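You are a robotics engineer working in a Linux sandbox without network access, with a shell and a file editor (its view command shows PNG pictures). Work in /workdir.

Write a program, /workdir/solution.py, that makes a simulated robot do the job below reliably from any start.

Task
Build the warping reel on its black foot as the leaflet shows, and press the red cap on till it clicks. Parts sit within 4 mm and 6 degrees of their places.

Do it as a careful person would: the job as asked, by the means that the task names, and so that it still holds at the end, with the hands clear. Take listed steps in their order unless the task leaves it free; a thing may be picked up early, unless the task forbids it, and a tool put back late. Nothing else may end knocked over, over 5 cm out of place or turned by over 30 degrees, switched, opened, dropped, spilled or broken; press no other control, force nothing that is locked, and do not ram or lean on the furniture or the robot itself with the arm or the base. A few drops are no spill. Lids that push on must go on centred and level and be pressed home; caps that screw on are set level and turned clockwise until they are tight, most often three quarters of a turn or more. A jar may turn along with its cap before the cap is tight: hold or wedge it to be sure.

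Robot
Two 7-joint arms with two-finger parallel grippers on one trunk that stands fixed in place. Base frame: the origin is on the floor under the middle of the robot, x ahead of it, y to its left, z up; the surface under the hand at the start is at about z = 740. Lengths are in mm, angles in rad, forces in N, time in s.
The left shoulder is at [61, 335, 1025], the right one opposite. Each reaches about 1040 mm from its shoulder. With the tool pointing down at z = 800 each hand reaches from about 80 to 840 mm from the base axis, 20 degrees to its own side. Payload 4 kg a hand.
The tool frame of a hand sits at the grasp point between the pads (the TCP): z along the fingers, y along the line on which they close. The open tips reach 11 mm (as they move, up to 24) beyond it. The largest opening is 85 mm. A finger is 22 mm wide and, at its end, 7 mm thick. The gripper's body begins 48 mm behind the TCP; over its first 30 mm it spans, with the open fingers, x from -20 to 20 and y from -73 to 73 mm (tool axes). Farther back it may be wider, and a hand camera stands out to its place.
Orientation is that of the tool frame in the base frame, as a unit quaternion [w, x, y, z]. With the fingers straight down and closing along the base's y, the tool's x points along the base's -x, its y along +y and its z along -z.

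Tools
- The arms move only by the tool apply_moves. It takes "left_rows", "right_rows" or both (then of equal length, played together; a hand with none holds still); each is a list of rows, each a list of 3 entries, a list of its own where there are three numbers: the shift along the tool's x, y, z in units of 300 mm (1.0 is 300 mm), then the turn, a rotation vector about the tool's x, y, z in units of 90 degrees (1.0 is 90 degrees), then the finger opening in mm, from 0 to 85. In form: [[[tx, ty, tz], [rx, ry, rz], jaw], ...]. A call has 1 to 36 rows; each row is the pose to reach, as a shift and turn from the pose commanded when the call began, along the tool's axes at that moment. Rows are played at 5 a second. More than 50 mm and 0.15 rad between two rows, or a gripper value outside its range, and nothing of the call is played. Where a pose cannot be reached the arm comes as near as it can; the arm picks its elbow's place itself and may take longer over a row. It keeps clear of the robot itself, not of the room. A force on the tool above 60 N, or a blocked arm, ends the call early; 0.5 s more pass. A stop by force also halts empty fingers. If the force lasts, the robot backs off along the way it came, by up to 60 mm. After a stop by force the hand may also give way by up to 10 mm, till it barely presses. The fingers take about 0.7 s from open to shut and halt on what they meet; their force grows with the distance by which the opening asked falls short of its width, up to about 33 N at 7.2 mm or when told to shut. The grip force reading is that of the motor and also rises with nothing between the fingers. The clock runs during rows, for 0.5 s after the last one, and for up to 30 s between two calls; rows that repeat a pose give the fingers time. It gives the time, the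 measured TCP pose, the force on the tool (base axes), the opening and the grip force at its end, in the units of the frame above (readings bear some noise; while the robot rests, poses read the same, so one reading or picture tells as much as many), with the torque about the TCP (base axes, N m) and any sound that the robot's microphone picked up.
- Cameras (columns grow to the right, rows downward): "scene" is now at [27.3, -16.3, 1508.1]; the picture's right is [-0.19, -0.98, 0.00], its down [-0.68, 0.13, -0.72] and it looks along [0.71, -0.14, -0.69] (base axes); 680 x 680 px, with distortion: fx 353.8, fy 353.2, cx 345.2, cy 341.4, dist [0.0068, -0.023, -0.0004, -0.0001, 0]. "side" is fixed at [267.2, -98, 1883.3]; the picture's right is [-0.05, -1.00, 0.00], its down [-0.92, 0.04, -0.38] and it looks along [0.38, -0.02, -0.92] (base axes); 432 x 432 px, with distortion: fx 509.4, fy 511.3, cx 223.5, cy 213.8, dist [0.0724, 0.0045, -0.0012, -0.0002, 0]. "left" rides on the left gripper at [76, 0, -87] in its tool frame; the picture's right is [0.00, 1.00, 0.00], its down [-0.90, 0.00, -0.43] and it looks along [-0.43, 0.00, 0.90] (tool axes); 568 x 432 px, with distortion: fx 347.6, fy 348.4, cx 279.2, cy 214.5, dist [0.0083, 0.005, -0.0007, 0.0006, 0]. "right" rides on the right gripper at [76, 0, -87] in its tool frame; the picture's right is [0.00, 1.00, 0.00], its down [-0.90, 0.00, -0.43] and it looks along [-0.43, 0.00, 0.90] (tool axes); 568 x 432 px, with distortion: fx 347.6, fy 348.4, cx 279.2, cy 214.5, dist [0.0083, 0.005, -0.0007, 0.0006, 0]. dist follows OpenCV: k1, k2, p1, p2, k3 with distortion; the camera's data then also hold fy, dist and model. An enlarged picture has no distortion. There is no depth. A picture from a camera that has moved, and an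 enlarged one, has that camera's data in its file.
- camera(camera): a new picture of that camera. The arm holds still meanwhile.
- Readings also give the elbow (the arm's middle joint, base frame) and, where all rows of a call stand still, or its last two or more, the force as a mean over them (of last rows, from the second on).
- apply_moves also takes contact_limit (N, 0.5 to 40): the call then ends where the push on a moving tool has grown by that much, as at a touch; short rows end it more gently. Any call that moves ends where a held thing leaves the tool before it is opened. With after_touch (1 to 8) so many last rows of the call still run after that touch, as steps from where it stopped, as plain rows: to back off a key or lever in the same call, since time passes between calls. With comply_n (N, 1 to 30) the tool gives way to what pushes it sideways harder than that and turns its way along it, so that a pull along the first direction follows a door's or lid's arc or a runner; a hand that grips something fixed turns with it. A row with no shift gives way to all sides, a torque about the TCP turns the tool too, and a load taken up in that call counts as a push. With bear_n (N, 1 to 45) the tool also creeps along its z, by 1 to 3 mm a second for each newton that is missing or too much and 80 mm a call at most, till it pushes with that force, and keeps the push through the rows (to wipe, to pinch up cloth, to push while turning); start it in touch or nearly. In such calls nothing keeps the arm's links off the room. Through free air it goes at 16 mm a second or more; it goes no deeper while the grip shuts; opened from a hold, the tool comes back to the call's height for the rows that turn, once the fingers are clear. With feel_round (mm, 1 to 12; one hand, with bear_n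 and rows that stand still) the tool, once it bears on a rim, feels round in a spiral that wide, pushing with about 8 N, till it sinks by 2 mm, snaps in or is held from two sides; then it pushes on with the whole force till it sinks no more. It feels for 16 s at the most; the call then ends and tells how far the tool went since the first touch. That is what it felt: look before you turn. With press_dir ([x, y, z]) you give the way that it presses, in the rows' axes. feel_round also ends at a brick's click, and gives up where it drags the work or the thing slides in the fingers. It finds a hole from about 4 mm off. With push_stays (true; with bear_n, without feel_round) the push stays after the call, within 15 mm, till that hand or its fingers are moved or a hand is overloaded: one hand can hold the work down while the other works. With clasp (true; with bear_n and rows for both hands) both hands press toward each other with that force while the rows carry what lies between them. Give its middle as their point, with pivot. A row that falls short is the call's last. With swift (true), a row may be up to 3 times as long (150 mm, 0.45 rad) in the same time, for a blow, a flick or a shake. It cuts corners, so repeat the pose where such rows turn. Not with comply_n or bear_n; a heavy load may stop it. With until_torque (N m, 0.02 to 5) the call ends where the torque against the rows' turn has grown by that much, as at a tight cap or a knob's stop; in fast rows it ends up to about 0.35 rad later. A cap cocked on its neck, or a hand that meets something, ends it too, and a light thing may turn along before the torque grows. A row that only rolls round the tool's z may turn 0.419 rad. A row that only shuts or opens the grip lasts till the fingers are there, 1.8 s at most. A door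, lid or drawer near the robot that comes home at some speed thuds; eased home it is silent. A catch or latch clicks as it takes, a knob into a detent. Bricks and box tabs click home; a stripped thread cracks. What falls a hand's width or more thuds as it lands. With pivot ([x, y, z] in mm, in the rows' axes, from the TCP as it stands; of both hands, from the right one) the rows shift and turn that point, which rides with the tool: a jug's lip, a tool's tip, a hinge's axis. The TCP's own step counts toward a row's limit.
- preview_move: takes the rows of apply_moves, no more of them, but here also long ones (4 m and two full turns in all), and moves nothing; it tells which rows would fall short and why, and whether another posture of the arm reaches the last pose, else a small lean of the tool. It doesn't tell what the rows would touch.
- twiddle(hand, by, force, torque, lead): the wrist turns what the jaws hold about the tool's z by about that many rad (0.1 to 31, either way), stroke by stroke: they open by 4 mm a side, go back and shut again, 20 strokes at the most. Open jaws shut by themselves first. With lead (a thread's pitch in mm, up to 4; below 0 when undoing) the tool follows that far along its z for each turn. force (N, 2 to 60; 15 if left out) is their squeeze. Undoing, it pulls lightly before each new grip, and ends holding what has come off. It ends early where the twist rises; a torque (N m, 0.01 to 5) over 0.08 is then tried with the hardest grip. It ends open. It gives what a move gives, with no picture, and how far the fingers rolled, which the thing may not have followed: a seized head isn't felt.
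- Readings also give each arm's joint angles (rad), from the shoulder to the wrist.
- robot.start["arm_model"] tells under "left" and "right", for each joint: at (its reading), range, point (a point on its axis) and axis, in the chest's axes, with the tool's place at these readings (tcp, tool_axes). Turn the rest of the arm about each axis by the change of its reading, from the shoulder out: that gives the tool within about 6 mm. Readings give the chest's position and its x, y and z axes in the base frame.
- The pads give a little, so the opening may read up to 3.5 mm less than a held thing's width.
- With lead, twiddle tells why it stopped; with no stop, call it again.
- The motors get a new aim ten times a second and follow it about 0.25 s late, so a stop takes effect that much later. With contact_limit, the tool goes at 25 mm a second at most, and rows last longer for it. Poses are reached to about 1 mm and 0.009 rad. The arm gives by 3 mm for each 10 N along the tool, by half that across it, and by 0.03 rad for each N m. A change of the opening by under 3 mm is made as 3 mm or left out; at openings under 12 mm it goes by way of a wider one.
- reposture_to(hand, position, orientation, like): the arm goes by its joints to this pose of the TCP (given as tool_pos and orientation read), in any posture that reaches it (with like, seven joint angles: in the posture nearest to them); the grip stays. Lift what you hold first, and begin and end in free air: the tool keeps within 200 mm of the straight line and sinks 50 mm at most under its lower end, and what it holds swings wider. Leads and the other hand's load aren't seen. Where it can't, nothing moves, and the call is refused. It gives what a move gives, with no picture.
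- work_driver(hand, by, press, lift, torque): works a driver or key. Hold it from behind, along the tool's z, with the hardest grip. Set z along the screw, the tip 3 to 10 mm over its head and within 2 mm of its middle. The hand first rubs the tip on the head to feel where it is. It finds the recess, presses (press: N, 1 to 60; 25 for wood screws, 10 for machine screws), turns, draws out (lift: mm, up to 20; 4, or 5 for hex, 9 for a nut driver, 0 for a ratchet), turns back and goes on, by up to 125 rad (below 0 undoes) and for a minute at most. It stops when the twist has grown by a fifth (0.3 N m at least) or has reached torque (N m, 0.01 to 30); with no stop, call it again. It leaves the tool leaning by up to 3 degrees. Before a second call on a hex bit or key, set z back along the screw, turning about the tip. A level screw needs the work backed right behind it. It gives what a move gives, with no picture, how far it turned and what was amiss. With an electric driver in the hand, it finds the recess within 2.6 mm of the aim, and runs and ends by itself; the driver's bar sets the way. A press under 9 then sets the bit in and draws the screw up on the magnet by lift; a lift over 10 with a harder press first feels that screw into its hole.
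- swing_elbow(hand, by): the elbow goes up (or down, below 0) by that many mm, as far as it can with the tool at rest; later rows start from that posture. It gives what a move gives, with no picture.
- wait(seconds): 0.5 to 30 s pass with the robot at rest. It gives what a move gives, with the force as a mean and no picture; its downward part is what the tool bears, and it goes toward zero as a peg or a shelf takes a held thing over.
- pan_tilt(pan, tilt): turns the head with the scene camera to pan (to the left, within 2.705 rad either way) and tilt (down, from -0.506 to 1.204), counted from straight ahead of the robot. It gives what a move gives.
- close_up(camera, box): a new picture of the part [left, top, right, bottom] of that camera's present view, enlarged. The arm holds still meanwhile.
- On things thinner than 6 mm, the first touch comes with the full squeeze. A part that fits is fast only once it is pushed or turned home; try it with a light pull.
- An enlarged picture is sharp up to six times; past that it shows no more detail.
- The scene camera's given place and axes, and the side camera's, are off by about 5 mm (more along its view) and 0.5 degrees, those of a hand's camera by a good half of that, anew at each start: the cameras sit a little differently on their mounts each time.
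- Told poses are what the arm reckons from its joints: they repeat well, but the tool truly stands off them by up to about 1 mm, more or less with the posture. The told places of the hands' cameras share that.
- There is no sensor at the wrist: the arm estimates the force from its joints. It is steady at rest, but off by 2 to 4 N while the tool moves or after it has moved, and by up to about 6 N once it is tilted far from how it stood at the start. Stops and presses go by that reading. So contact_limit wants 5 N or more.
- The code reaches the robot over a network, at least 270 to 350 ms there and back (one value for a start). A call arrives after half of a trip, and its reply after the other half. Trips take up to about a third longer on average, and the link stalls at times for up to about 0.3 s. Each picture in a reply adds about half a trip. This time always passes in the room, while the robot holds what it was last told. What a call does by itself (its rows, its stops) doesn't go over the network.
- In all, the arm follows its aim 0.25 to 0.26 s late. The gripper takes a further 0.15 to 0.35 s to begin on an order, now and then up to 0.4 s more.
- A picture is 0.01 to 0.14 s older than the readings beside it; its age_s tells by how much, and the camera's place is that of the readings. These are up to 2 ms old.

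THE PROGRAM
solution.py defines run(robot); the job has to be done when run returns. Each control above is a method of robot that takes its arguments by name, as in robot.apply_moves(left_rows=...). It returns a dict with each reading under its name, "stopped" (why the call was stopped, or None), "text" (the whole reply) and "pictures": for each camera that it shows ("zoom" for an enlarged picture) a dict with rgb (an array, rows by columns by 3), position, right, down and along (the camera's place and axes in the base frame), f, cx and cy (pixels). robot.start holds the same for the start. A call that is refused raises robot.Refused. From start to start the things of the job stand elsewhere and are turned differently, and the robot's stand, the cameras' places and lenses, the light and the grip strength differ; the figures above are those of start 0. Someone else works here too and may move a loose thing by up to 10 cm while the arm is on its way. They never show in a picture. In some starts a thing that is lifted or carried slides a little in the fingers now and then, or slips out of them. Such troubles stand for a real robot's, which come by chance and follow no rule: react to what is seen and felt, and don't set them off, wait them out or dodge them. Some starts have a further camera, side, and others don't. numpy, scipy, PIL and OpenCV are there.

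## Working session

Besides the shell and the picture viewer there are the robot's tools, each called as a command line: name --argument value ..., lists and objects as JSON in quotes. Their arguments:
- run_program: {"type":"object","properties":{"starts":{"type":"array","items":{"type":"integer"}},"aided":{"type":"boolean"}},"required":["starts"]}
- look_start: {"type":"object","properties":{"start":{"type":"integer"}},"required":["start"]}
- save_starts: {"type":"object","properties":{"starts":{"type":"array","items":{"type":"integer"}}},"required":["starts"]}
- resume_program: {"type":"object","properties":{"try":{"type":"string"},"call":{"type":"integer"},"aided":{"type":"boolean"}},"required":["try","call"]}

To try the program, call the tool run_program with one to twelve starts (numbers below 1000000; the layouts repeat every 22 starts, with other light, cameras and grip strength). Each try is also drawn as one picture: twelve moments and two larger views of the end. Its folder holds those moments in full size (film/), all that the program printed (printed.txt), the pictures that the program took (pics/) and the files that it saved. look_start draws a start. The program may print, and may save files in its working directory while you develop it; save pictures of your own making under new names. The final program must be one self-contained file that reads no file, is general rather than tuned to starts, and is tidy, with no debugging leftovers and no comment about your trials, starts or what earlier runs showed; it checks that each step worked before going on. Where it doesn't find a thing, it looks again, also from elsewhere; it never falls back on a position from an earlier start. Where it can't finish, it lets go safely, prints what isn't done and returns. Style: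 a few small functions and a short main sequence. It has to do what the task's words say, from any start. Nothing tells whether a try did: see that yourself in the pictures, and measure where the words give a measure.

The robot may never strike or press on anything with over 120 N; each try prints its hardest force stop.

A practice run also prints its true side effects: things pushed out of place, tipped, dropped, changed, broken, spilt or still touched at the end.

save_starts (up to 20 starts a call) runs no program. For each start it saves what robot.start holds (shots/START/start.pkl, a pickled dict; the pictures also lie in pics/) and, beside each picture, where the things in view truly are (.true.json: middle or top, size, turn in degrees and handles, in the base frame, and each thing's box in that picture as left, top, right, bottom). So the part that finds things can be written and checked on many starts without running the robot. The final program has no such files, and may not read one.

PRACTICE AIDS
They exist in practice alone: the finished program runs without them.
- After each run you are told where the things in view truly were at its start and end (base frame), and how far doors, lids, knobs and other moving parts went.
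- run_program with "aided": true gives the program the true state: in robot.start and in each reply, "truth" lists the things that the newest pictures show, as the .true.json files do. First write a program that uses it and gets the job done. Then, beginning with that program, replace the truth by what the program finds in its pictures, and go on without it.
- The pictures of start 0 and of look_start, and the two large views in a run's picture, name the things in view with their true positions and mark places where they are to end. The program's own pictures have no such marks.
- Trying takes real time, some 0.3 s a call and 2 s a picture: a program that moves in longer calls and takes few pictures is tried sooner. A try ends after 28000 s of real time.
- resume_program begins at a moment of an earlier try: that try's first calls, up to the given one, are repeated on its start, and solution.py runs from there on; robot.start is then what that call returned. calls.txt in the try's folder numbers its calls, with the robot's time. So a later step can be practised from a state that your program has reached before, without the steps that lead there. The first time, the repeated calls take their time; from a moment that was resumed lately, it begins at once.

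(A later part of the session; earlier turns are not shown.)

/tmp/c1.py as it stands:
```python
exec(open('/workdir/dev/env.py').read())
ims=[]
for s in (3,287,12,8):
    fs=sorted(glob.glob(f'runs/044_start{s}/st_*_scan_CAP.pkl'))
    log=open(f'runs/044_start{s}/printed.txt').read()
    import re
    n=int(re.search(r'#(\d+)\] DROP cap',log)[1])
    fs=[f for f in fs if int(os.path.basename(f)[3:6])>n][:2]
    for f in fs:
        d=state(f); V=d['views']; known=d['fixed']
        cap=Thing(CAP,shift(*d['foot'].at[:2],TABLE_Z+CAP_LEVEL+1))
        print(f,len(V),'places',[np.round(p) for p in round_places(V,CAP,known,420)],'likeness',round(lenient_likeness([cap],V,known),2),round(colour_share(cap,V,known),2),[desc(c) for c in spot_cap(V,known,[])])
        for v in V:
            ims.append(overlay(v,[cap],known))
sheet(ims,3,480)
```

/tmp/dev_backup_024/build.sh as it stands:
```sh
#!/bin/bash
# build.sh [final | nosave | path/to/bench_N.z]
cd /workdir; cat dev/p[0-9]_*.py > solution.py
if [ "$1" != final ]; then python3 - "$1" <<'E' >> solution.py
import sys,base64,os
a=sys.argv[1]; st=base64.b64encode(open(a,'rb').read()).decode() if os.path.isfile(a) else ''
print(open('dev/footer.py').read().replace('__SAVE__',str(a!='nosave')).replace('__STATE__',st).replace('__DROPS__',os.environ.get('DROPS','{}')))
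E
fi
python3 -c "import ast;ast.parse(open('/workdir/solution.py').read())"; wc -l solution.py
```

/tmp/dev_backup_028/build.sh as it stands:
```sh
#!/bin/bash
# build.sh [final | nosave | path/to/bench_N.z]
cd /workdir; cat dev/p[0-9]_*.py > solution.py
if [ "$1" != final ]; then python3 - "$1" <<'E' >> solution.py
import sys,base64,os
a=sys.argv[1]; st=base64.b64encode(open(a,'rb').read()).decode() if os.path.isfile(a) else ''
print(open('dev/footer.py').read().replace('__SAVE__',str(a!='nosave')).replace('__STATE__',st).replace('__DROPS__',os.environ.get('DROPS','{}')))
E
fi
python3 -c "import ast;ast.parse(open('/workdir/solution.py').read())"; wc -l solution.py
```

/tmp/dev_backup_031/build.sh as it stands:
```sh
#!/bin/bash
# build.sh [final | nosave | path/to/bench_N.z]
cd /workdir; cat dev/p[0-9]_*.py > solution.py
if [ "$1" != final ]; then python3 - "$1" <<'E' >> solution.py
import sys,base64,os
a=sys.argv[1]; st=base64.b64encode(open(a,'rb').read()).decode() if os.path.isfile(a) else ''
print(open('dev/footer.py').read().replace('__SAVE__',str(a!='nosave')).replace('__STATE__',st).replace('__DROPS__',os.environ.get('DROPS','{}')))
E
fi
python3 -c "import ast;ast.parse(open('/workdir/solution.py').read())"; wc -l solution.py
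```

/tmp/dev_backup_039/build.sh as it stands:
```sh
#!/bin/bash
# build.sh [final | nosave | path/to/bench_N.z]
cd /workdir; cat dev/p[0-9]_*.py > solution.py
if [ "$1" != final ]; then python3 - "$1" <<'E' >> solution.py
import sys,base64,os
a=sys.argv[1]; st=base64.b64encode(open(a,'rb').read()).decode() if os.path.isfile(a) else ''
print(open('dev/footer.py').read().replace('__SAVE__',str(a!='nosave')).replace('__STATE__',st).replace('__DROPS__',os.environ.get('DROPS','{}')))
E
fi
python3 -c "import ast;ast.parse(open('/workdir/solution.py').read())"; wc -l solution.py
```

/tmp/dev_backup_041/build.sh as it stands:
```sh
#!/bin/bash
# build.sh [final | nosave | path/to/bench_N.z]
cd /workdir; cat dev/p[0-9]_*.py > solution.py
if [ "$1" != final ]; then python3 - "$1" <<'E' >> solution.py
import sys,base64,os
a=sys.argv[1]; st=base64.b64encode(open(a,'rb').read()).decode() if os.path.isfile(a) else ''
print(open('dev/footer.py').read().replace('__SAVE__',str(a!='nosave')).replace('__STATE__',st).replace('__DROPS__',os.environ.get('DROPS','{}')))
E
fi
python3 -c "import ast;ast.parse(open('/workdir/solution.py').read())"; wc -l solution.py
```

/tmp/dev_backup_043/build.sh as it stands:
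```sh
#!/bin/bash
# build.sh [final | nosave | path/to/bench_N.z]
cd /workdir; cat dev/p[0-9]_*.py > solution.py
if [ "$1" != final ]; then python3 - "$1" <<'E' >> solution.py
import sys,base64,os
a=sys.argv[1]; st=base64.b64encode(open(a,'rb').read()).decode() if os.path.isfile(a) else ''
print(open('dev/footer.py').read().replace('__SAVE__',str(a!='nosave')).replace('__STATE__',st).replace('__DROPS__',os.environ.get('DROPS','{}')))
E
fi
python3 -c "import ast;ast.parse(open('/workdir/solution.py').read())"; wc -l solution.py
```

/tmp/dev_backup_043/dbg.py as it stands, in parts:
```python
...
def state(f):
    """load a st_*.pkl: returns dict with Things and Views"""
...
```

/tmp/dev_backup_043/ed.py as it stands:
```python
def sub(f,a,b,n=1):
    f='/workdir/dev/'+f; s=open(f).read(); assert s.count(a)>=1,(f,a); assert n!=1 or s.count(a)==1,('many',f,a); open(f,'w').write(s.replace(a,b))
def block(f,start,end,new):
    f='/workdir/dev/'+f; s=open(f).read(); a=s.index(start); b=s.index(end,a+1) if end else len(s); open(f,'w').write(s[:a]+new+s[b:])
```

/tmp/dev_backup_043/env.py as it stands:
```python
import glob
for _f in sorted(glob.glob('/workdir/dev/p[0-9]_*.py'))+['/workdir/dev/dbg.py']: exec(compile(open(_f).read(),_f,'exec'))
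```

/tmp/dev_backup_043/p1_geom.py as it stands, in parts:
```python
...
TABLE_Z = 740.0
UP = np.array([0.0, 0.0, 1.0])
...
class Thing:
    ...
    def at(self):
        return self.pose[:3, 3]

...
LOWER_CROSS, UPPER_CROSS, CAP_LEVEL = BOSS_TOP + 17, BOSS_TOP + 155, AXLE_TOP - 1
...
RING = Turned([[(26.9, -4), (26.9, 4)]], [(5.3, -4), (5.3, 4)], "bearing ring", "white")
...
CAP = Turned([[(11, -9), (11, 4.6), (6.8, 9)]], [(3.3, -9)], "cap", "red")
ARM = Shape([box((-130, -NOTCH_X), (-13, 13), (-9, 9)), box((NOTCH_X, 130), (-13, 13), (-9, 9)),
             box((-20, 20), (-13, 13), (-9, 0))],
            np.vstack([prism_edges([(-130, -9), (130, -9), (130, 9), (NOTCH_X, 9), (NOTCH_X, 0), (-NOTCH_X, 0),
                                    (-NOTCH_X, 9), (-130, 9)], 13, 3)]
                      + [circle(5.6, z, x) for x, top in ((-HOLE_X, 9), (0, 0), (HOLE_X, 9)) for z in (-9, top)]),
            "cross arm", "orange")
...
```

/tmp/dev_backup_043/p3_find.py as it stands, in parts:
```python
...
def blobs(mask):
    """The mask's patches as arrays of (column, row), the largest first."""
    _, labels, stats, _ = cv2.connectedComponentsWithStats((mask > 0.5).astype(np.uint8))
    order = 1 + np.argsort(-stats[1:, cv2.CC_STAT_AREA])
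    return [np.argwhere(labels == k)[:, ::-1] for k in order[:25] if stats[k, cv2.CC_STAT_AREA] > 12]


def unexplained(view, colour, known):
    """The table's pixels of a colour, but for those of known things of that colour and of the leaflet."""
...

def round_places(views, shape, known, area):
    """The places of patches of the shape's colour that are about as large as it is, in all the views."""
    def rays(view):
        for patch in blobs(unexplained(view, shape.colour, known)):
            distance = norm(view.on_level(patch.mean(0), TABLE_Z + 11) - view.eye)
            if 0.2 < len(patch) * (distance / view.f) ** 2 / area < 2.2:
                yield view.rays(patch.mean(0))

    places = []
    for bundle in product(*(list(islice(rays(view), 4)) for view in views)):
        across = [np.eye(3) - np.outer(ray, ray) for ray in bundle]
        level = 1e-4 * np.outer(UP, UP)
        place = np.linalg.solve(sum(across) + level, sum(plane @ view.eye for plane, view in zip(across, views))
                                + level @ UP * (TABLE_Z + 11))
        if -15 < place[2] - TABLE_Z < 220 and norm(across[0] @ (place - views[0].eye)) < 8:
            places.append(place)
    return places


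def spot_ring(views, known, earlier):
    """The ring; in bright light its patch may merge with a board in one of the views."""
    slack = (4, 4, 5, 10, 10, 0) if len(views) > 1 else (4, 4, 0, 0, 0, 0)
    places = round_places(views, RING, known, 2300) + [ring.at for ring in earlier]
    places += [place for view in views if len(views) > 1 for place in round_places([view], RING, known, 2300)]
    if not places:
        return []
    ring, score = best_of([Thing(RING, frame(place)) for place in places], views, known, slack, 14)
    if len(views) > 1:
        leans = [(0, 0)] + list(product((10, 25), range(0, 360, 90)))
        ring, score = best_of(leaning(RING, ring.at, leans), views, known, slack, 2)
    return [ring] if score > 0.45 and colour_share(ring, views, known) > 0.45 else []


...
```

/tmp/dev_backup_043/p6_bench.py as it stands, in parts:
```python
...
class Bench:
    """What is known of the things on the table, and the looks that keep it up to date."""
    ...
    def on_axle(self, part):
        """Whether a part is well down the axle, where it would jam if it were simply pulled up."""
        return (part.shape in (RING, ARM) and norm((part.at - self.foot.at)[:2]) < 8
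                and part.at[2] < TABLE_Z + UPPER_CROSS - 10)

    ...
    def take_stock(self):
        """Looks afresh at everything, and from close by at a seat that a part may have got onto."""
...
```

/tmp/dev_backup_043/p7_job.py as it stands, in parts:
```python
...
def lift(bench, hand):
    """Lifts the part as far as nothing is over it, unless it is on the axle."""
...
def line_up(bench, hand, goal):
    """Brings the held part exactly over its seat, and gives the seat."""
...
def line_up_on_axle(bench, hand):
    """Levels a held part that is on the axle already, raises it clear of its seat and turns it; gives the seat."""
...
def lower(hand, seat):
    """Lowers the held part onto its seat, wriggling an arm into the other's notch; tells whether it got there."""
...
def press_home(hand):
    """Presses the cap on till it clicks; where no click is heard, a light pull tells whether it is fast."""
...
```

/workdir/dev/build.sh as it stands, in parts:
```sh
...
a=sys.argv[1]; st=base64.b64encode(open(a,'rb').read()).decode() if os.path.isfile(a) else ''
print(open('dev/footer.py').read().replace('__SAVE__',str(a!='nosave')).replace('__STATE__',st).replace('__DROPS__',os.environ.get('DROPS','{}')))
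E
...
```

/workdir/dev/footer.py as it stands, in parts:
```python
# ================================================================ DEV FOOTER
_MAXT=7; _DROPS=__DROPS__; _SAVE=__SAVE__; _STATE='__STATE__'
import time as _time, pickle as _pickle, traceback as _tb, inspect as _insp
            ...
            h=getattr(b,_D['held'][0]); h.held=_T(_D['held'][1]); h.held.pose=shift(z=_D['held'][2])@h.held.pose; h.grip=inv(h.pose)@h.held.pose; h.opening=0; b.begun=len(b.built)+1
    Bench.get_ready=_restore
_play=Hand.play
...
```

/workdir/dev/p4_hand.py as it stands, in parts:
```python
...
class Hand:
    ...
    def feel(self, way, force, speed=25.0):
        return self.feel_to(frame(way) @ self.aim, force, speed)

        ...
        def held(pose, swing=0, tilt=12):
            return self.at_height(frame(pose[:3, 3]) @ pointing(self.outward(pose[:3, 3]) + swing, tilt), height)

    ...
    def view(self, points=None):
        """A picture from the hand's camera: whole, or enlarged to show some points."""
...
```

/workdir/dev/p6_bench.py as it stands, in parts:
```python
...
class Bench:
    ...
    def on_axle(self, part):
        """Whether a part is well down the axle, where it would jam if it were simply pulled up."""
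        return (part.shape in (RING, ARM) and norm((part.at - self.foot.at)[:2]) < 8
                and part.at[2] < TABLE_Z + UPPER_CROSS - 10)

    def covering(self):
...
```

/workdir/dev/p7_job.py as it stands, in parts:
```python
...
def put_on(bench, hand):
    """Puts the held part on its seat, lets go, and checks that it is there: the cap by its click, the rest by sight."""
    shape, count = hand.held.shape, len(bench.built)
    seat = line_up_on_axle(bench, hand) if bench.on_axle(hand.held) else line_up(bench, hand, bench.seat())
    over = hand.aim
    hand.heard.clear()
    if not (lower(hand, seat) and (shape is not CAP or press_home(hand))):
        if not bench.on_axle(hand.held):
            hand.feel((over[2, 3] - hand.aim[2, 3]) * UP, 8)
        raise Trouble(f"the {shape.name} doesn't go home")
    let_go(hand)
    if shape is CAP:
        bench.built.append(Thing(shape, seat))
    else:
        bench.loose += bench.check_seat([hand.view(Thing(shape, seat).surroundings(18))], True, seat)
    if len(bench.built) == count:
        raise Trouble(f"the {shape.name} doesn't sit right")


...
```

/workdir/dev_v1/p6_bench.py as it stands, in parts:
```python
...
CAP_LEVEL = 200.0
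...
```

View /tmp/m.png

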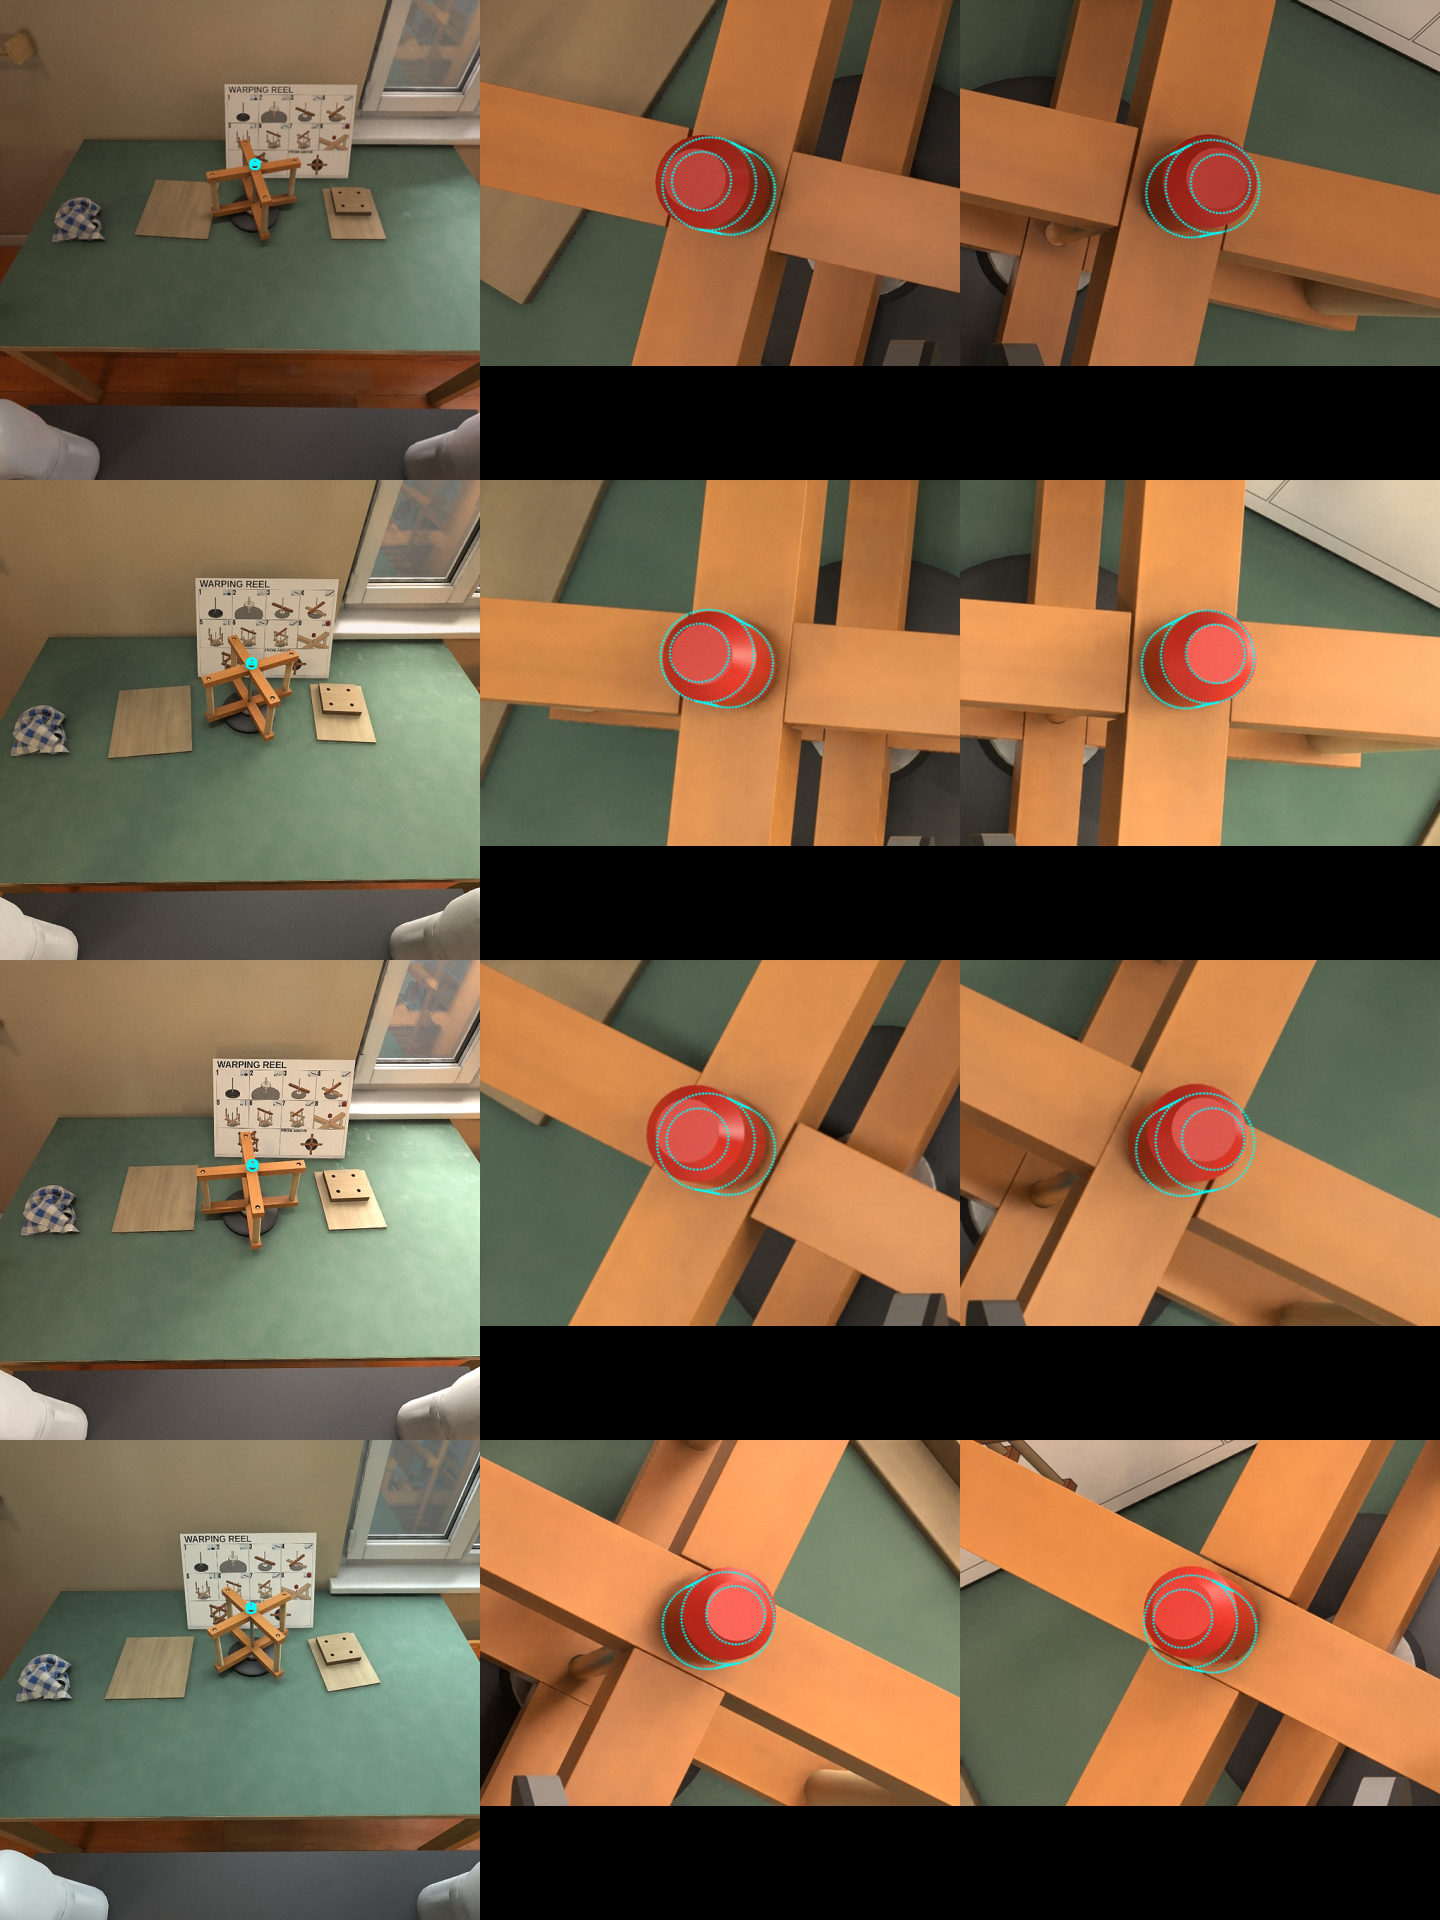

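```bash
cd /workdir && python3 - <<'E'
import sys; sys.path.insert(0,'dev')
from ed import *
block('p3_find.py','def round_places','def spot_ring','''def round_places(views, shape, known, area):
    """The places of patches of the shape's colour that are about as large as it is, in all the views."""
    sightings = [[(view, view.rays(patch.mean(0)), len(patch))
                  for patch in blobs(unexplained(view, shape.colour, known))] for view in views]
    places, level = [], 1e-4 * np.outer(UP, UP)
    for bundle in product(*sightings):
        across = [np.eye(3) - np.outer(ray, ray) for _, ray, _ in bundle]
        place = np.linalg.solve(sum(across) + level, sum(plane @ view.eye for plane, view in zip(across, views))
                                + level @ UP * (TABLE_Z + 11))
        if (-15 < place[2] - TABLE_Z < 220 and norm(across[0] @ (place - views[0].eye)) < 8
                and all(0.2 < size * (norm(place - view.eye) / view.f) ** 2 / area < 2.2 for view, _, size in bundle)):
            places.append(place)
    return places[:4]


''')
sub('p6_bench.py','''        """Whether a part is well down the axle, where it would jam if it were simply pulled up."""
        return (part.shape in (RING, ARM) and norm((part.at - self.foot.at)[:2]) < 8
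                and part.at[2] < TABLE_Z + UPPER_CROSS - 10)
''','''        """Whether a part is well down the axle, where it might jam or be fast if it were simply pulled up."""
        level = {RING: UPPER_CROSS - 10, ARM: UPPER_CROSS - 10, CAP: CAP_LEVEL + 4}.get(part.shape, 0)
        return norm((part.at - self.foot.at)[:2]) < 8 and part.at[2] < TABLE_Z + level
''')
sub('p7_job.py','''    seat = line_up_on_axle(bench, hand) if bench.on_axle(hand.held) else line_up(bench, hand, bench.seat())
    over = hand.aim
    hand.heard.clear()
    if not (lower(hand, seat) and (shape is not CAP or press_home(hand))):
        if not bench.on_axle(hand.held):
            hand.feel((over[2, 3] - hand.aim[2, 3]) * UP, 8)
''','''    if bench.on_axle(hand.held):
        seat = hand.held.pose if shape is CAP else line_up_on_axle(bench, hand)
    else:
        seat = line_up(bench, hand, bench.seat())
    hand.heard.clear()
    if not (lower(hand, seat) and (shape is not CAP or press_home(hand))):
        lift(bench, hand)
''')
sub('footer.py',"    Bench.get_ready=_restore","        if _STOCK: b.take_stock()\n    Bench.get_ready=_restore")
sub('footer.py',"_MAXT=7;","_MAXT=7; _STOCK=True;")
E
python3 /tmp/c1.py
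cat > /tmp/reg.py <<'E'
# regression of round_places against the old version, on all dumps
exec(open('/workdir/dev/env.py').read())
import re,sys
src=open('/tmp/dev_backup_043/p3_find.py').read(); exec(src[src.index('def round_places'):src.index('def spot_ring')].replace('def round_places','def old_places'))
fs=sorted(glob.glob('runs/0[34]*/st_*_scan_CAP.pkl')+glob.glob('runs/0[34]*/st_*_scan_RING.pkl'))
fs=[f for f in fs if '044_' not in f][int(sys.argv[1])::2]
n=bad=0
for f in fs:
    try: d=state(f)
    except Exception as e: continue
    shape=globals()[d['shape']]; V=d['views']; known=d['fixed']+[t for t in d['loose'] if t.shape is not shape]
    a=old_places(V,shape,known,420 if shape is CAP else 2300); b=round_places(V,shape,known,420 if shape is CAP else 2300); n+=1
    if len(a)!=len(b) or any(norm(p-q)>0.5 for p,q in zip(a,b)): bad+=1; print(f,len(V),np.round(a).tolist(),np.round(b).tolist())
print(n,bad)
E
export OMP_NUM_THREADS=1; time (timeout 500 python3 /tmp/reg.py 0 & timeout 500 python3 /tmp/reg.py 1; wait)
```

```text
runs/044_start3/st_377_scan_CAP.pkl 1 places [] likeness 0.48 0.98 []
runs/044_start3/st_381_scan_CAP.pkl 2 places [array([695.,  -4., 945.])] likeness 0.62 1.0 ['cap at [694.53  -3.15 943.01] yaw -0.00 axis [-0.2  0.3]']
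runs/044_start287/st_455_scan_CAP.pkl 1 places [] likeness 0.64 0.95 []
runs/044_start287/st_459_scan_CAP.pkl 2 places [array([622., -51., 943.])] likeness 0.76 1.0 ['cap at [621.24 -50.22 941.93] yaw -0.01 axis [ 0.1 -0.4]']
runs/044_start12/st_381_scan_CAP.pkl 1 places [array([724., -34., 751.])] likeness 0.6 0.97 ['cap at [723.85 -33.94 751.  ] yaw 0.00 axis [0. 0.]']
runs/044_start12/st_385_scan_CAP.pkl 2 places [array([545., -26., 944.])] likeness 0.27 1.0 ['cap at [545.03 -25.76 942.68] yaw -0.00 axis [0.5 0.2]']
runs/044_start8/st_429_scan_CAP.pkl 1 places [] likeness 0.58 0.99 []
runs/044_start8/st_433_scan_CAP.pkl 2 places [array([689.,  29., 945.])] likeness 0.55 0.97 ['cap at [688.84  30.02 942.69] yaw 0.00 axis [-0.3 -0.1]']
124 0
runs/031_start252/st_039_scan_RING.pkl 2 [[546.0, -413.0, 754.0], [489.0, -422.0, 873.0], [545.0, -443.0, 873.0]] [[546.0, -413.0, 754.0]]
runs/039_start265/st_033_scan_RING.pkl 2 [[697.0, -308.0, 888.0]] []
124 2
real	0m37.593s
user	1m7.852s
sys	0m5.236s
```

```bash
cd /workdir && python3 - <<'E'
import glob,re
for f in sorted(glob.glob('runs/0[1-4]*/printed.txt')):
    L=open(f).read().splitlines(); took=None; ph=''; built=0
    for i,l in enumerate(L):
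        m=re.match(r'\[(\d+)s #(\d+)\] (.*)',l)
        if not m: continue
        t,txt=int(m[1]),m[3]
        if txt.startswith('TAKE'): take=t; ph='taking'; took=None
        if txt.startswith('took'): took=t; ph='carry'
        if txt.startswith('held'): ph='lineup'
        if txt.startswith('over:'): ph='lower'
        if txt.startswith('SAVED'): built=txt.split()[1]
        if 'slipped' in txt and 'TROUBLE' in txt and not any('DROP' in x for x in L[max(0,i-4):i]):
            print(f.split('/')[1],'built',built,txt[12:24],ph,'' if took is None else t-took)
E
grep -c "slipped" runs/042*/printed.txt | grep -v ":0"
```

```text
013_start12 built 2 cross arm sl lower 34
016_start2 built 2 cross arm sl carry 6
024_start14 built 2 cross arm sl taking 
024_start19 built 7 cross arm sl carry 5
024_start24 built 1 cross arm sl taking 
028_start25 built 8 cross arm sl carry 3
031_start231 built 0 stave slippe carry 4
031_start234 built 0 cross arm sl taking 
031_start244 built 0 cap slipped  carry 4
031_start247 built 0 cross arm sl taking 
036_start234 built 6 stave slippe carry 6
039_start272 built 0 cross arm sl carry 4
039_start273 built 0 cross arm sl taking 
043_start287 built 0 bearing ring lower 24
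044_start287 built 7 cross arm sl taking 
runs/042_start20/printed.txt:1
runs/042_start279/printed.txt:1
runs/042_start281/printed.txt:2
```

```bash
cd /workdir && DROPS="{'low0':[190],'low2':[190],'low4':[30],'low9':[(6,20)]}" dev/build.sh
```

```text
2156 solution.py
```

run_program --starts '[3,12,13,7]'

```text
start 3: the program ran to its end; ended at 995 s after 380 calls; force stops 0; side effects: none; picture: runs/045_start3/film.png
truly, at the start (base frame, mm): reel foot middle [695.0, -2.0, 841.0], turned -66.0 degrees; cross arm middle [711.0, 151.0, 755.0], turned -4.0 degrees; cross arm middle [715.0, 206.0, 755.0], turned -4.0 degrees; cross arm middle [719.0, 262.0, 755.0], turned -4.0 degrees; cross arm middle [723.0, 318.0, 755.0], turned -4.0 degrees; reel stave middle [710.0, -280.0, 824.0], turned -90.0 degrees; reel stave middle [710.0, -340.0, 824.0], turned -90.0 degrees; reel stave middle [768.0, -280.0, 824.0], turned -90.0 degrees; reel stave middle [768.0, -340.0, 824.0], turned -90.0 degrees; white bearing ring middle [645.0, -241.0, 750.0], turned -104.0 degrees; red end cap middle [631.0, -397.0, 754.0], turned 151.0 degrees; arm board middle [717.0, 234.0, 743.0], turned -94.0 degrees; stave rack middle [700.0, -310.0, 752.0], turned -90.0 degrees; blue towel middle [640.0, 517.0, 766.0], its own corners [[584.0, 430.0, 749.0], [617.0, 485.0, 741.0], [675.0, 600.0, 741.0], [580.0, 480.0, 754.0]], 16% lying open
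truly, at the end (base frame, mm): reel foot middle [695.0, -2.0, 841.0], turned -66.0 degrees; cross arm middle [695.0, -3.0, 783.0], turned -80.0 degrees; cross arm middle [695.0, -3.0, 783.0], turned 10.0 degrees; cross arm middle [695.0, -2.0, 921.0], turned -80.0 degrees; cross arm middle [695.0, -2.0, 921.0], turned 9.0 degrees; reel stave middle [715.0, -115.0, 852.0], turned -77.0 degrees; reel stave middle [808.0, 17.0, 852.0], turned -61.0 degrees; reel stave middle [674.0, 111.0, 852.0], turned -74.0 degrees; reel stave middle [581.0, -22.0, 852.0], turned -51.0 degrees; white bearing ring middle [695.0, -2.0, 770.0], turned -47.0 degrees; red end cap middle [695.0, -2.0, 941.0], turned -98.0 degrees; blue towel middle [640.0, 517.0, 766.0], its own corners [[584.0, 430.0, 749.0], [617.0, 485.0, 741.0], [675.0, 600.0, 741.0], [580.0, 480.0, 754.0]], 16% lying open
] held cap [679.4, -13.3, 966.2] yaw 17.5 lean [-0.1, -1.9] moved [1.9 0.4 1.2] [1.9 0.1 0. ] 0.65
[912s #347]    fit follow_foot foot [695.5, -2.6, 740.0] yaw -0.0 lean [0.0, -0.0] True 0.81
[912s #347]    fit measure_seat x [695.3, -2.8, 740.0] yaw 0.0 lean [0.0, 0.0] True 0.86
[912s #347] seat [695.3  -2.8 941. ] at [672.2, -16.5, 983.7] head 29 tilt 20 [0.771, 0.761, 0.658, 1.103, -0.56, 1.075, 0.368]
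[919s #350] over: off [ 0.1  0.2 18.2]
[920s #351] DROP cap [695.4, -3.1, 955.1] yaw 18.1 lean [0.3, -0.1]
[924s #353]    width 0.0
[926s #354] TROUBLE the cap slipped out of the fingers
[926s #354] lowered: None off None [2.1, -1.1, 0.4]
[928s #355] SAVED 9 built
the cap slipped out of the fingers
[939s #359]    fit follow_foot foot [692.7, -10.1, 740.0] yaw -0.0 lean [0.0, -0.0] True 0.51
[939s #359] scan 1 cross arm 
[939s #359]    CPU find_rack 1.9
[939s #359] scan 1 bearing ring 
[939s #359] scan 1 cap 
[939s #359] scan 1 stave 
[939s #359]       rack [698.0, -308.3, 740.0] yaw -0.5 lean [0.0, -0.0] False 0.83
[950s #363]    fit inspect rack [698.0, -308.3, 740.0] yaw -0.5 lean [0.0, -0.0] False 0.0
[950s #363] scan 2 cap sure
[950s #363]       cap [694.5, -2.6, 943.2] yaw 0.0 lean [-0.2, 0.2] True 0.59
[950s #363]    CPU scan 5.5
[961s #365]    fit follow_foot foot [692.4, -5.9, 740.0] yaw -0.0 lean [-0.0, -0.0] True 0.47
[961s #365]    upright? True 1 [ 710. -121.] 0.39 lean [ 1.3 -0.1] 0.72 glint [1.07]
[961s #365]    upright? True 1 [675. 109.] 0.76 lean [-3.5 -0.8] 0.69 glint [1.12]
[961s #365]    upright? True 1 [806.   9.] 0.6 lean [7.9 2.3] 0.55 glint [1.02]
[961s #365]    upright? True 1 [577. -21.] 0.83 lean [ 1.4 -0.1] 0.7 glint [1.05]
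[961s #365] TAKE cap [694.5, -2.6, 943.2] yaw 0.0 lean [-0.2, 0.2] at [688.6, -5.0, 961.8] head 23 tilt 20
[970s #367]    fit take cap [694.9, -2.9, 943.4] yaw 0.0 lean [-0.2, -0.2] True 0.57
[981s #374] took right 21.7 at [688.7, -5.5, 961.8] head 23 tilt 20 [0.407, 0.787, -0.187, 1.023, 0.206, 0.995, -0.195]
[981s #374] over: off [0. 0. 0.]
[981s #374] lowered: True off [0. 0. 0.] [1.3, -1.0, 0.4]
[981s #375]    SOUND 'heard' snap ['heard: snap']
[983s #375]    PRESS {'bear_n': 14} [688.8  -5.4 962.1] [688.7  -5.2 960.7] [-4.1, -3.7, 13.4] None
[985s #376]    PRESS {'bear_n': 2} [688.7  -5.2 960.7] [688.8  -5.2 960.7] [0.2, 0.1, 3.1] None
[990s #379] SAVED 10 built
[995s #380]    travel right [1.39, 1.42] 2 1.42 now 1.67 [-0.403, 0.093, 0.234, 1.854, -0.061, 0.941, 0.147]
[995s #380] END wall 1497 cpu 213

start 12: the program ran to its end; ended at 326 s after 105 calls; force stops 0; side effects: wr arm1 is still touched; picture: runs/045_start12/film.png
truly, at the start (base frame, mm): reel foot middle [545.0, -25.0, 841.0], turned 126.0 degrees; cross arm middle [608.0, 156.0, 755.0], turned 1.0 degrees; cross arm middle [607.0, 212.0, 755.0], turned 1.0 degrees; cross arm middle [606.0, 268.0, 755.0], turned 1.0 degrees; cross arm middle [604.0, 324.0, 755.0], turned 1.0 degrees; reel stave middle [603.0, -282.0, 824.0], turned -88.0 degrees; reel stave middle [605.0, -342.0, 824.0], turned -88.0 degrees; reel stave middle [661.0, -279.0, 824.0], turned -88.0 degrees; reel stave middle [663.0, -339.0, 824.0], turned -88.0 degrees; white bearing ring middle [642.0, -400.0, 748.0], turned -129.0 degrees; red end cap middle [635.0, -214.0, 751.0], turned 163.0 degrees; stave rack middle [594.0, -312.0, 752.0], turned -88.0 degrees; arm board middle [606.0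, 240.0, 743.0], turned -89.0 degrees; warping reel leaflet middle [855.0, -129.0, 873.0], turned -92.0 degrees
truly, at the end (base frame, mm): reel foot middle [545.0, -25.0, 841.0], turned 126.0 degrees; cross arm middle [545.0, -26.0, 783.0], turned -80.0 degrees; cross arm middle [607.0, 212.0, 800.0], turned 1.0 degrees; cross arm middle [606.0, 268.0, 755.0], turned 1.0 degrees; cross arm middle [604.0, 324.0, 755.0], turned 1.0 degrees; reel stave middle [603.0, -282.0, 824.0], turned -88.0 degrees; reel stave middle [605.0, -342.0, 824.0], turned -88.0 degrees; reel stave middle [661.0, -279.0, 824.0], turned -88.0 degrees; reel stave middle [663.0, -339.0, 824.0], turned -88.0 degrees; white bearing ring middle [545.0, -26.0, 770.0], turned 163.0 degrees; red end cap middle [635.0, -214.0, 751.0], turned 163.0 degrees; arm board middle [606.0, 240.0, 743.0], turned -89.0 degrees; blue towel middle [540.0, 516.0, 766.0], its own corners [[484.0, 430.0, 749.0], [517.0, 485.0, 741.0], [575.0, 600.0, 741.0], [480.0, 480.0, 754.0]], 16% lying open; stave rack middle [594.0, -312.0, 752.0], turned -88.0 degrees; warping reel leaflet middle [855.0, -129.0, 873.0], turned -92.0 degrees
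ue 0.92
[326s #105] took left 25.9 at [553.8, 211.3, 818.6] head 2 tilt 28 [1.121, 0.944, 1.227, 2.129, 1.492, -0.677, -2.047]
[326s #105] NOD False at [553.8, 211.3, 818.6] head 2 tilt 28 [1.121, 0.944, 1.227, 2.129, 1.492, -0.677, -2.047]
[326s #105] TROUBLE there is no free way for the left hand
[326s #105]    CPU travel 11.6
[326s #105]    travel left [0.43, -0.45, -0.47] 47 0.43 now 0.82 [1.121, 0.944, 1.227, 2.129, 1.492, -0.677, -2.047]
there is no free way for the left hand
[326s #105] NOD False at [553.8, 211.3, 818.6] head 2 tilt 28 [1.121, 0.944, 1.227, 2.129, 1.492, -0.677, -2.047]
[326s #105] TROUBLE there is no free way for the left hand
[326s #105]    CPU travel 9.3
[326s #105]    travel left [-0.41, -0.4, -0.4] 54 -0.28 now 0.82 [1.121, 0.944, 1.227, 2.129, 1.492, -0.677, -2.047]
there is no free way for the left hand
[326s #105] NOD False at [553.8, 211.3, 818.6] head 2 tilt 28 [1.121, 0.944, 1.227, 2.129, 1.492, -0.677, -2.047]
[326s #105] TROUBLE there is no free way for the left hand
[326s #105]    CPU travel 10.8
[326s #105]    travel left [-0.42, -0.4, -0.43] 54 -0.29 now 0.82 [1.121, 0.944, 1.227, 2.129, 1.492, -0.677, -2.047]
there is no free way for the left hand
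[326s #105] TROUBLE there is no place to put the cross arm down
there is no place to put the cross arm down
[326s #105] NOD False at [553.8, 211.3, 818.6] head 2 tilt 28 [1.121, 0.944, 1.227, 2.129, 1.492, -0.677, -2.047]
[326s #105] TROUBLE there is no free way for the left hand
[326s #105]    CPU travel 11.5
[326s #105]    travel left [-0.48, -0.5, -0.52] 46 -0.4 now 0.82 [1.121, 0.944, 1.227, 2.129, 1.492, -0.677, -2.047]
there is no free way for the left hand
[326s #105] NOD False at [553.8, 211.3, 818.6] head 2 tilt 28 [1.121, 0.944, 1.227, 2.129, 1.492, -0.677, -2.047]
[326s #105] TROUBLE there is no free way for the left hand
[326s #105]    CPU travel 11.8
[326s #105]    travel left [-0.52, -0.53, -0.55] 46 -0.44 now 0.82 [1.121, 0.944, 1.227, 2.129, 1.492, -0.677, -2.047]
there is no free way for the left hand
[326s #105] TROUBLE there is no place to put the cross arm down
there is no place to put the cross arm down
[326s #105] NOD False at [553.8, 211.3, 818.6] head 2 tilt 28 [1.121, 0.944, 1.227, 2.129, 1.492, -0.677, -2.047]
[326s #105] TROUBLE there is no free way for the left hand
[326s #105]    CPU travel 10.5
[326s #105]    travel left [-0.41, -0.4, -0.42] 54 -0.29 now 0.82 [1.121, 0.944, 1.227, 2.129, 1.492, -0.677, -2.047]
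[326s #105] END wall 517 cpu 129

start 13: the program ran to its end; ended at 917 s after 347 calls; force stops 0; side effects: none; picture: runs/045_start13/film.png
truly, at the start (base frame, mm): reel foot middle [635.0, -22.0, 841.0], turned 127.0 degrees; cross arm middle [664.0, 153.0, 755.0], turned 9.0 degrees; cross arm middle [655.0, 209.0, 755.0], turned 9.0 degrees; cross arm middle [646.0, 264.0, 755.0], turned 9.0 degrees; cross arm middle [636.0, 319.0, 755.0], turned 9.0 degrees; reel stave middle [660.0, -280.0, 824.0], turned -90.0 degrees; reel stave middle [660.0, -340.0, 824.0], turned -90.0 degrees; reel stave middle [718.0, -280.0, 824.0], turned -90.0 degrees; reel stave middle [718.0, -340.0, 824.0], turned -90.0 degrees; white bearing ring middle [645.0, -402.0, 748.0], turned -62.0 degrees; red end cap middle [533.0, -307.0, 749.0], turned 87.0 degrees; stave rack middle [650.0, -310.0, 752.0], turned -90.0 degrees; arm board middle [650.0, 236.0, 743.0], turned -81.0 degrees
truly, at the end (base frame, mm): reel foot middle [635.0, -22.0, 841.0], turned 127.0 degrees; cross arm middle [635.0, -23.0, 783.0], turned -77.0 degrees; cross arm middle [635.0, -23.0, 783.0], turned 13.0 degrees; cross arm middle [635.0, -22.0, 921.0], turned -77.0 degrees; cross arm middle [635.0, -22.0, 921.0], turned 13.0 degrees; reel stave middle [661.0, -135.0, 852.0], turned -90.0 degrees; reel stave middle [748.0, 3.0, 852.0], turned -67.0 degrees; reel stave middle [609.0, 89.0, 852.0], turned -71.0 degrees; reel stave middle [524.0, -48.0, 852.0], turned -62.0 degrees; white bearing ring middle [636.0, -22.0, 770.0], turned -71.0 degrees; red end cap middle [636.0, -22.0, 942.0], turned 88.0 degrees; blue towel middle [590.0, 516.0, 766.0], its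 own corners [[534.0, 430.0, 749.0], [567.0, 485.0, 741.0], [625.0, 600.0, 741.0], [530.0, 480.0, 754.0]], 16% lying open
16]    width 0.0
[838s #317] TROUBLE the cap slipped out of the fingers
[838s #317] lowered: None off None [-1.5, 2.7, 0.3]
[840s #318] SAVED 9 built
the cap slipped out of the fingers
[850s #322]    fit follow_foot foot [634.0, -23.0, 740.0] yaw 0.0 lean [-0.0, 0.0] True 0.58
[850s #322] scan 1 cross arm 
[850s #322]    CPU find_rack 1.8
[850s #322] scan 1 bearing ring 
[850s #322] scan 1 cap 
[850s #322] scan 1 stave 
[850s #322]       rack [647.8, -309.0, 740.0] yaw -0.2 lean [0.0, -0.0] False 0.84
[862s #326]    fit inspect rack [647.8, -309.0, 740.0] yaw -0.2 lean [0.0, -0.0] False 0.0
[862s #326] scan 2 cap sure
[862s #326]       cap [634.6, -22.5, 942.8] yaw -0.0 lean [-0.1, -0.0] True 0.8
[862s #326]    CPU scan 5.4
[873s #328]    fit follow_foot foot [634.5, -22.3, 740.0] yaw -0.0 lean [0.0, -0.0] True 0.55
[873s #328]    upright? True 1 [ 660. -135.] 0.79 lean [-6.6  1.4] 0.46 glint [1.21]
[873s #328]    upright? True 1 [609.  91.] 0.79 lean [1.2 0. ] 0.76 glint [1.13]
[873s #328]    upright? True 1 [747.   3.] 0.59 lean [-0.7 -0. ] 0.57 glint [1.2]
[873s #328]    upright? True 1 [522. -47.] 0.84 lean [-3.8  0.6] 0.78 glint [1.19]
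[873s #328] TAKE cap [634.6, -22.5, 942.8] yaw -0.0 lean [-0.1, -0.0] at [628.7, -25.0, 961.4] head 23 tilt 20
[882s #330]    fit take cap [634.4, -22.7, 942.9] yaw 0.0 lean [-0.3, -0.2] True 0.61
[891s #335] took right 22.1 at [628.3, -25.5, 961.7] head 23 tilt 20 [0.414, 0.632, -0.166, 1.314, 0.187, 0.857, -0.232]
[891s #335] over: off [0. 0. 0.]
[891s #335] lowered: True off [0. 0. 0.] [-0.2, -0.4, 2.4]
[893s #336]    PRESS {'bear_n': 14} [628.  -25.1 961.8] [628.2 -25.6 961.6] [-4.6, -2.8, 14.0] None
[895s #337]    PRESS {'bear_n': 22} [628.2 -25.6 961.6] [628.7 -25.7 960.7] [-8.8, -4.3, 19.5] None
[897s #338]    PRESS {'bear_n': 30} [628.7 -25.7 960.7] [629.7 -25.  956.5] [-7.1, -5.0, 28.8] None
[899s #339]    PRESS {'bear_n': 2} [629.7 -25.  956.5] [629.9 -24.9 956.6] [2.1, 0.7, 1.8] None
[902s #340]    MISSED right [-2.1  0.1  5.6] [-0.1 -1.  -0.1] [0.415, 0.641, -0.162, 1.319, 0.187, 0.845, -0.232] at [629.9, -24.9, 962.6] head 23 tilt 21 8
[907s #343]    let go [-1.4 -0.1  4.7]
[909s #344] SAVED 10 built
[916s #346]    MISSED right [  5.6  -1.  -11.5] [-0.6 -0.4 -0.5] [-0.339, 0.084, 0.29, 1.819, -0.047, 0.988, 0.129] at [400.0, -560.0, 1030.0] head -30 tilt 15 22
[917s #347]    travel right [1.47, 1.48, 1.65] 3 1.65 now 1.67 [-0.342, 0.084, 0.293, 1.864, -0.054, 0.937, 0.133]
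[917s #347] END wall 1357 cpu 159

start 7: the program ran to its end; ended at 884 s after 352 calls; force stops 0; side effects: none; picture: runs/045_start7/film.png
truly, at the start (base frame, mm): reel foot middle [634.0, 35.0, 841.0], turned 57.0 degrees; cross arm middle [631.0, 232.0, 755.0], turned 162.0 degrees; cross arm middle [653.0, 307.0, 755.0], turned -3.0 degrees; cross arm middle [656.0, 362.0, 755.0], turned -3.0 degrees; cross arm middle [660.0, 418.0, 755.0], turned -3.0 degrees; reel stave middle [660.0, -180.0, 824.0], turned -90.0 degrees; reel stave middle [660.0, -240.0, 824.0], turned -90.0 degrees; reel stave middle [718.0, -180.0, 824.0], turned -90.0 degrees; reel stave middle [718.0, -240.0, 824.0], turned -90.0 degrees; white bearing ring middle [704.0, -299.0, 748.0], turned 29.0 degrees; red end cap middle [746.0, -132.0, 755.0], turned 137.0 degrees; stave rack middle [650.0, -210.0, 752.0], turned -90.0 degrees; arm board middle [655.0, 335.0, 743.0], turned -93.0 degrees
truly, at the end (base frame, mm): reel foot middle [634.0, 35.0, 841.0], turned 57.0 degrees; cross arm middle [635.0, 35.0, 783.0], turned 110.0 degrees; cross arm middle [634.0, 35.0, 783.0], turned 21.0 degrees; cross arm middle [635.0, 35.0, 921.0], turned -70.0 degrees; cross arm middle [634.0, 35.0, 921.0], turned 21.0 degrees; reel stave middle [675.0, -73.0, 852.0], turned -83.0 degrees; reel stave middle [742.0, 76.0, 852.0], turned -39.0 degrees; reel stave middle [595.0, 143.0, 852.0], turned -61.0 degrees; reel stave middle [527.0, -5.0, 852.0], turned -36.0 degrees; white bearing ring middle [634.0, 35.0, 770.0], turned 24.0 degrees; red end cap middle [634.0, 35.0, 941.0], turned 123.0 degrees; blue towel middle [590.0, 616.0, 766.0], its own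 corners [[534.0, 530.0, 749.0], [567.0, 585.0, 741.0], [625.0, 700.0, 741.0], [530.0, 580.0, 754.0]], 16% lying open; arm board middle [655.0, 335.0, 743.0], turned -93.0 degrees
[803s #318] held cap [616.1, 24.8, 964.7] yaw -16.6 lean [0.0, 0.7] moved [0.3 0.1 0.3] [-0.7  0.2 -0. ] 0.7
[803s #318]    fit follow_foot foot [635.0, 36.0, 740.0] yaw -0.0 lean [0.0, 0.0] True 0.8
[803s #318]    fit measure_seat x [634.9, 35.9, 740.0] yaw 0.0 lean [0.0, -0.0] True 0.86
[803s #318] seat [634.9  35.9 941. ] at [610.7, 21.8, 983.4] head 30 tilt 20 [0.572, 0.623, -0.003, 1.248, 0.024, 0.915, -0.059]
[813s #324] over: off [ 0.8  0.5 17.9]
[815s #325] DROP cap [635.4, 36.1, 945.2] yaw -16.6 lean [0.1, -0.1]
[819s #327]    width 22.1
[821s #328] TROUBLE the cap slipped out of the fingers
[821s #328] lowered: None off None [0.8, 1.5, 0.2]
[822s #329] SAVED 9 built
the cap slipped out of the fingers
[830s #332]    fit follow_foot foot [634.5, 35.7, 740.0] yaw 0.0 lean [0.0, 0.0] True 0.58
[830s #332] scan 1 cross arm 
[830s #332]    CPU find_rack 2.3
[830s #332] scan 1 bearing ring 
[830s #332] scan 1 cap 
[830s #332] scan 1 stave 
[830s #332]       rack [651.5, -208.8, 740.0] yaw 0.0 lean [0.0, -0.0] False 0.84
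[842s #336]    fit inspect rack [649.5, -209.8, 740.0] yaw -0.2 lean [0.0, 0.0] True 0.86
[842s #336] scan 2 cap sure
[842s #336]       cap [633.9, 35.4, 942.6] yaw -0.0 lean [0.0, 0.4] True 0.76
[842s #336]    CPU scan 4.9
[852s #338]    fit follow_foot foot [635.6, 36.3, 740.0] yaw -0.0 lean [0.0, -0.0] True 0.55
[852s #338]    upright? True 1 [676. -72.] 0.78 lean [-1.4  0.9] 0.79 glint [1.1]
[852s #338]    upright? True 1 [595. 145.] 0.82 lean [-1.2  0. ] 0.8 glint [1.14]
[852s #338]    upright? True 1 [742.  76.] 0.51 lean [11.3  0.2] 0.3 glint [1.24]
[852s #338]    upright? True 1 [528.  -4.] 0.87 lean [-7.4  0.8] 0.62 glint [1.07]
[852s #338] TAKE cap [633.9, 35.4, 942.6] yaw -0.0 lean [0.0, 0.4] at [628.0, 37.9, 961.3] head -22 tilt 20
[860s #340]    fit take cap [633.7, 35.4, 942.7] yaw 0.0 lean [-0.2, 0.4] True 0.69
[870s #346] took left 21.6 at [627.9, 38.0, 961.4] head -22 tilt 20 [0.398, 0.618, -0.159, 1.344, 0.175, 0.841, -0.22]
[870s #346] over: off [0. 0. 0.]
[870s #346] lowered: True off [0. 0. 0.] [1.1, 0.6, 2.1]
[870s #347]    SOUND 'heard' snap ['heard: snap']
[872s #347]    PRESS {'bear_n': 14} [627.5  37.8 961.7] [627.6  37.5 960.2] [-3.2, 2.8, 13.2] None
[874s #348]    PRESS {'bear_n': 2} [627.6  37.5 960.2] [627.8  37.5 960.3] [1.8, -0.2, 2.2] None
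[879s #351] SAVED 10 built
[884s #352]    travel left [1.47, 1.49] 2 1.49 now 1.67 [-0.349, 0.082, 0.295, 1.861, -0.068, 0.948, 0.15]
[884s #352] END wall 1359 cpu 166
```

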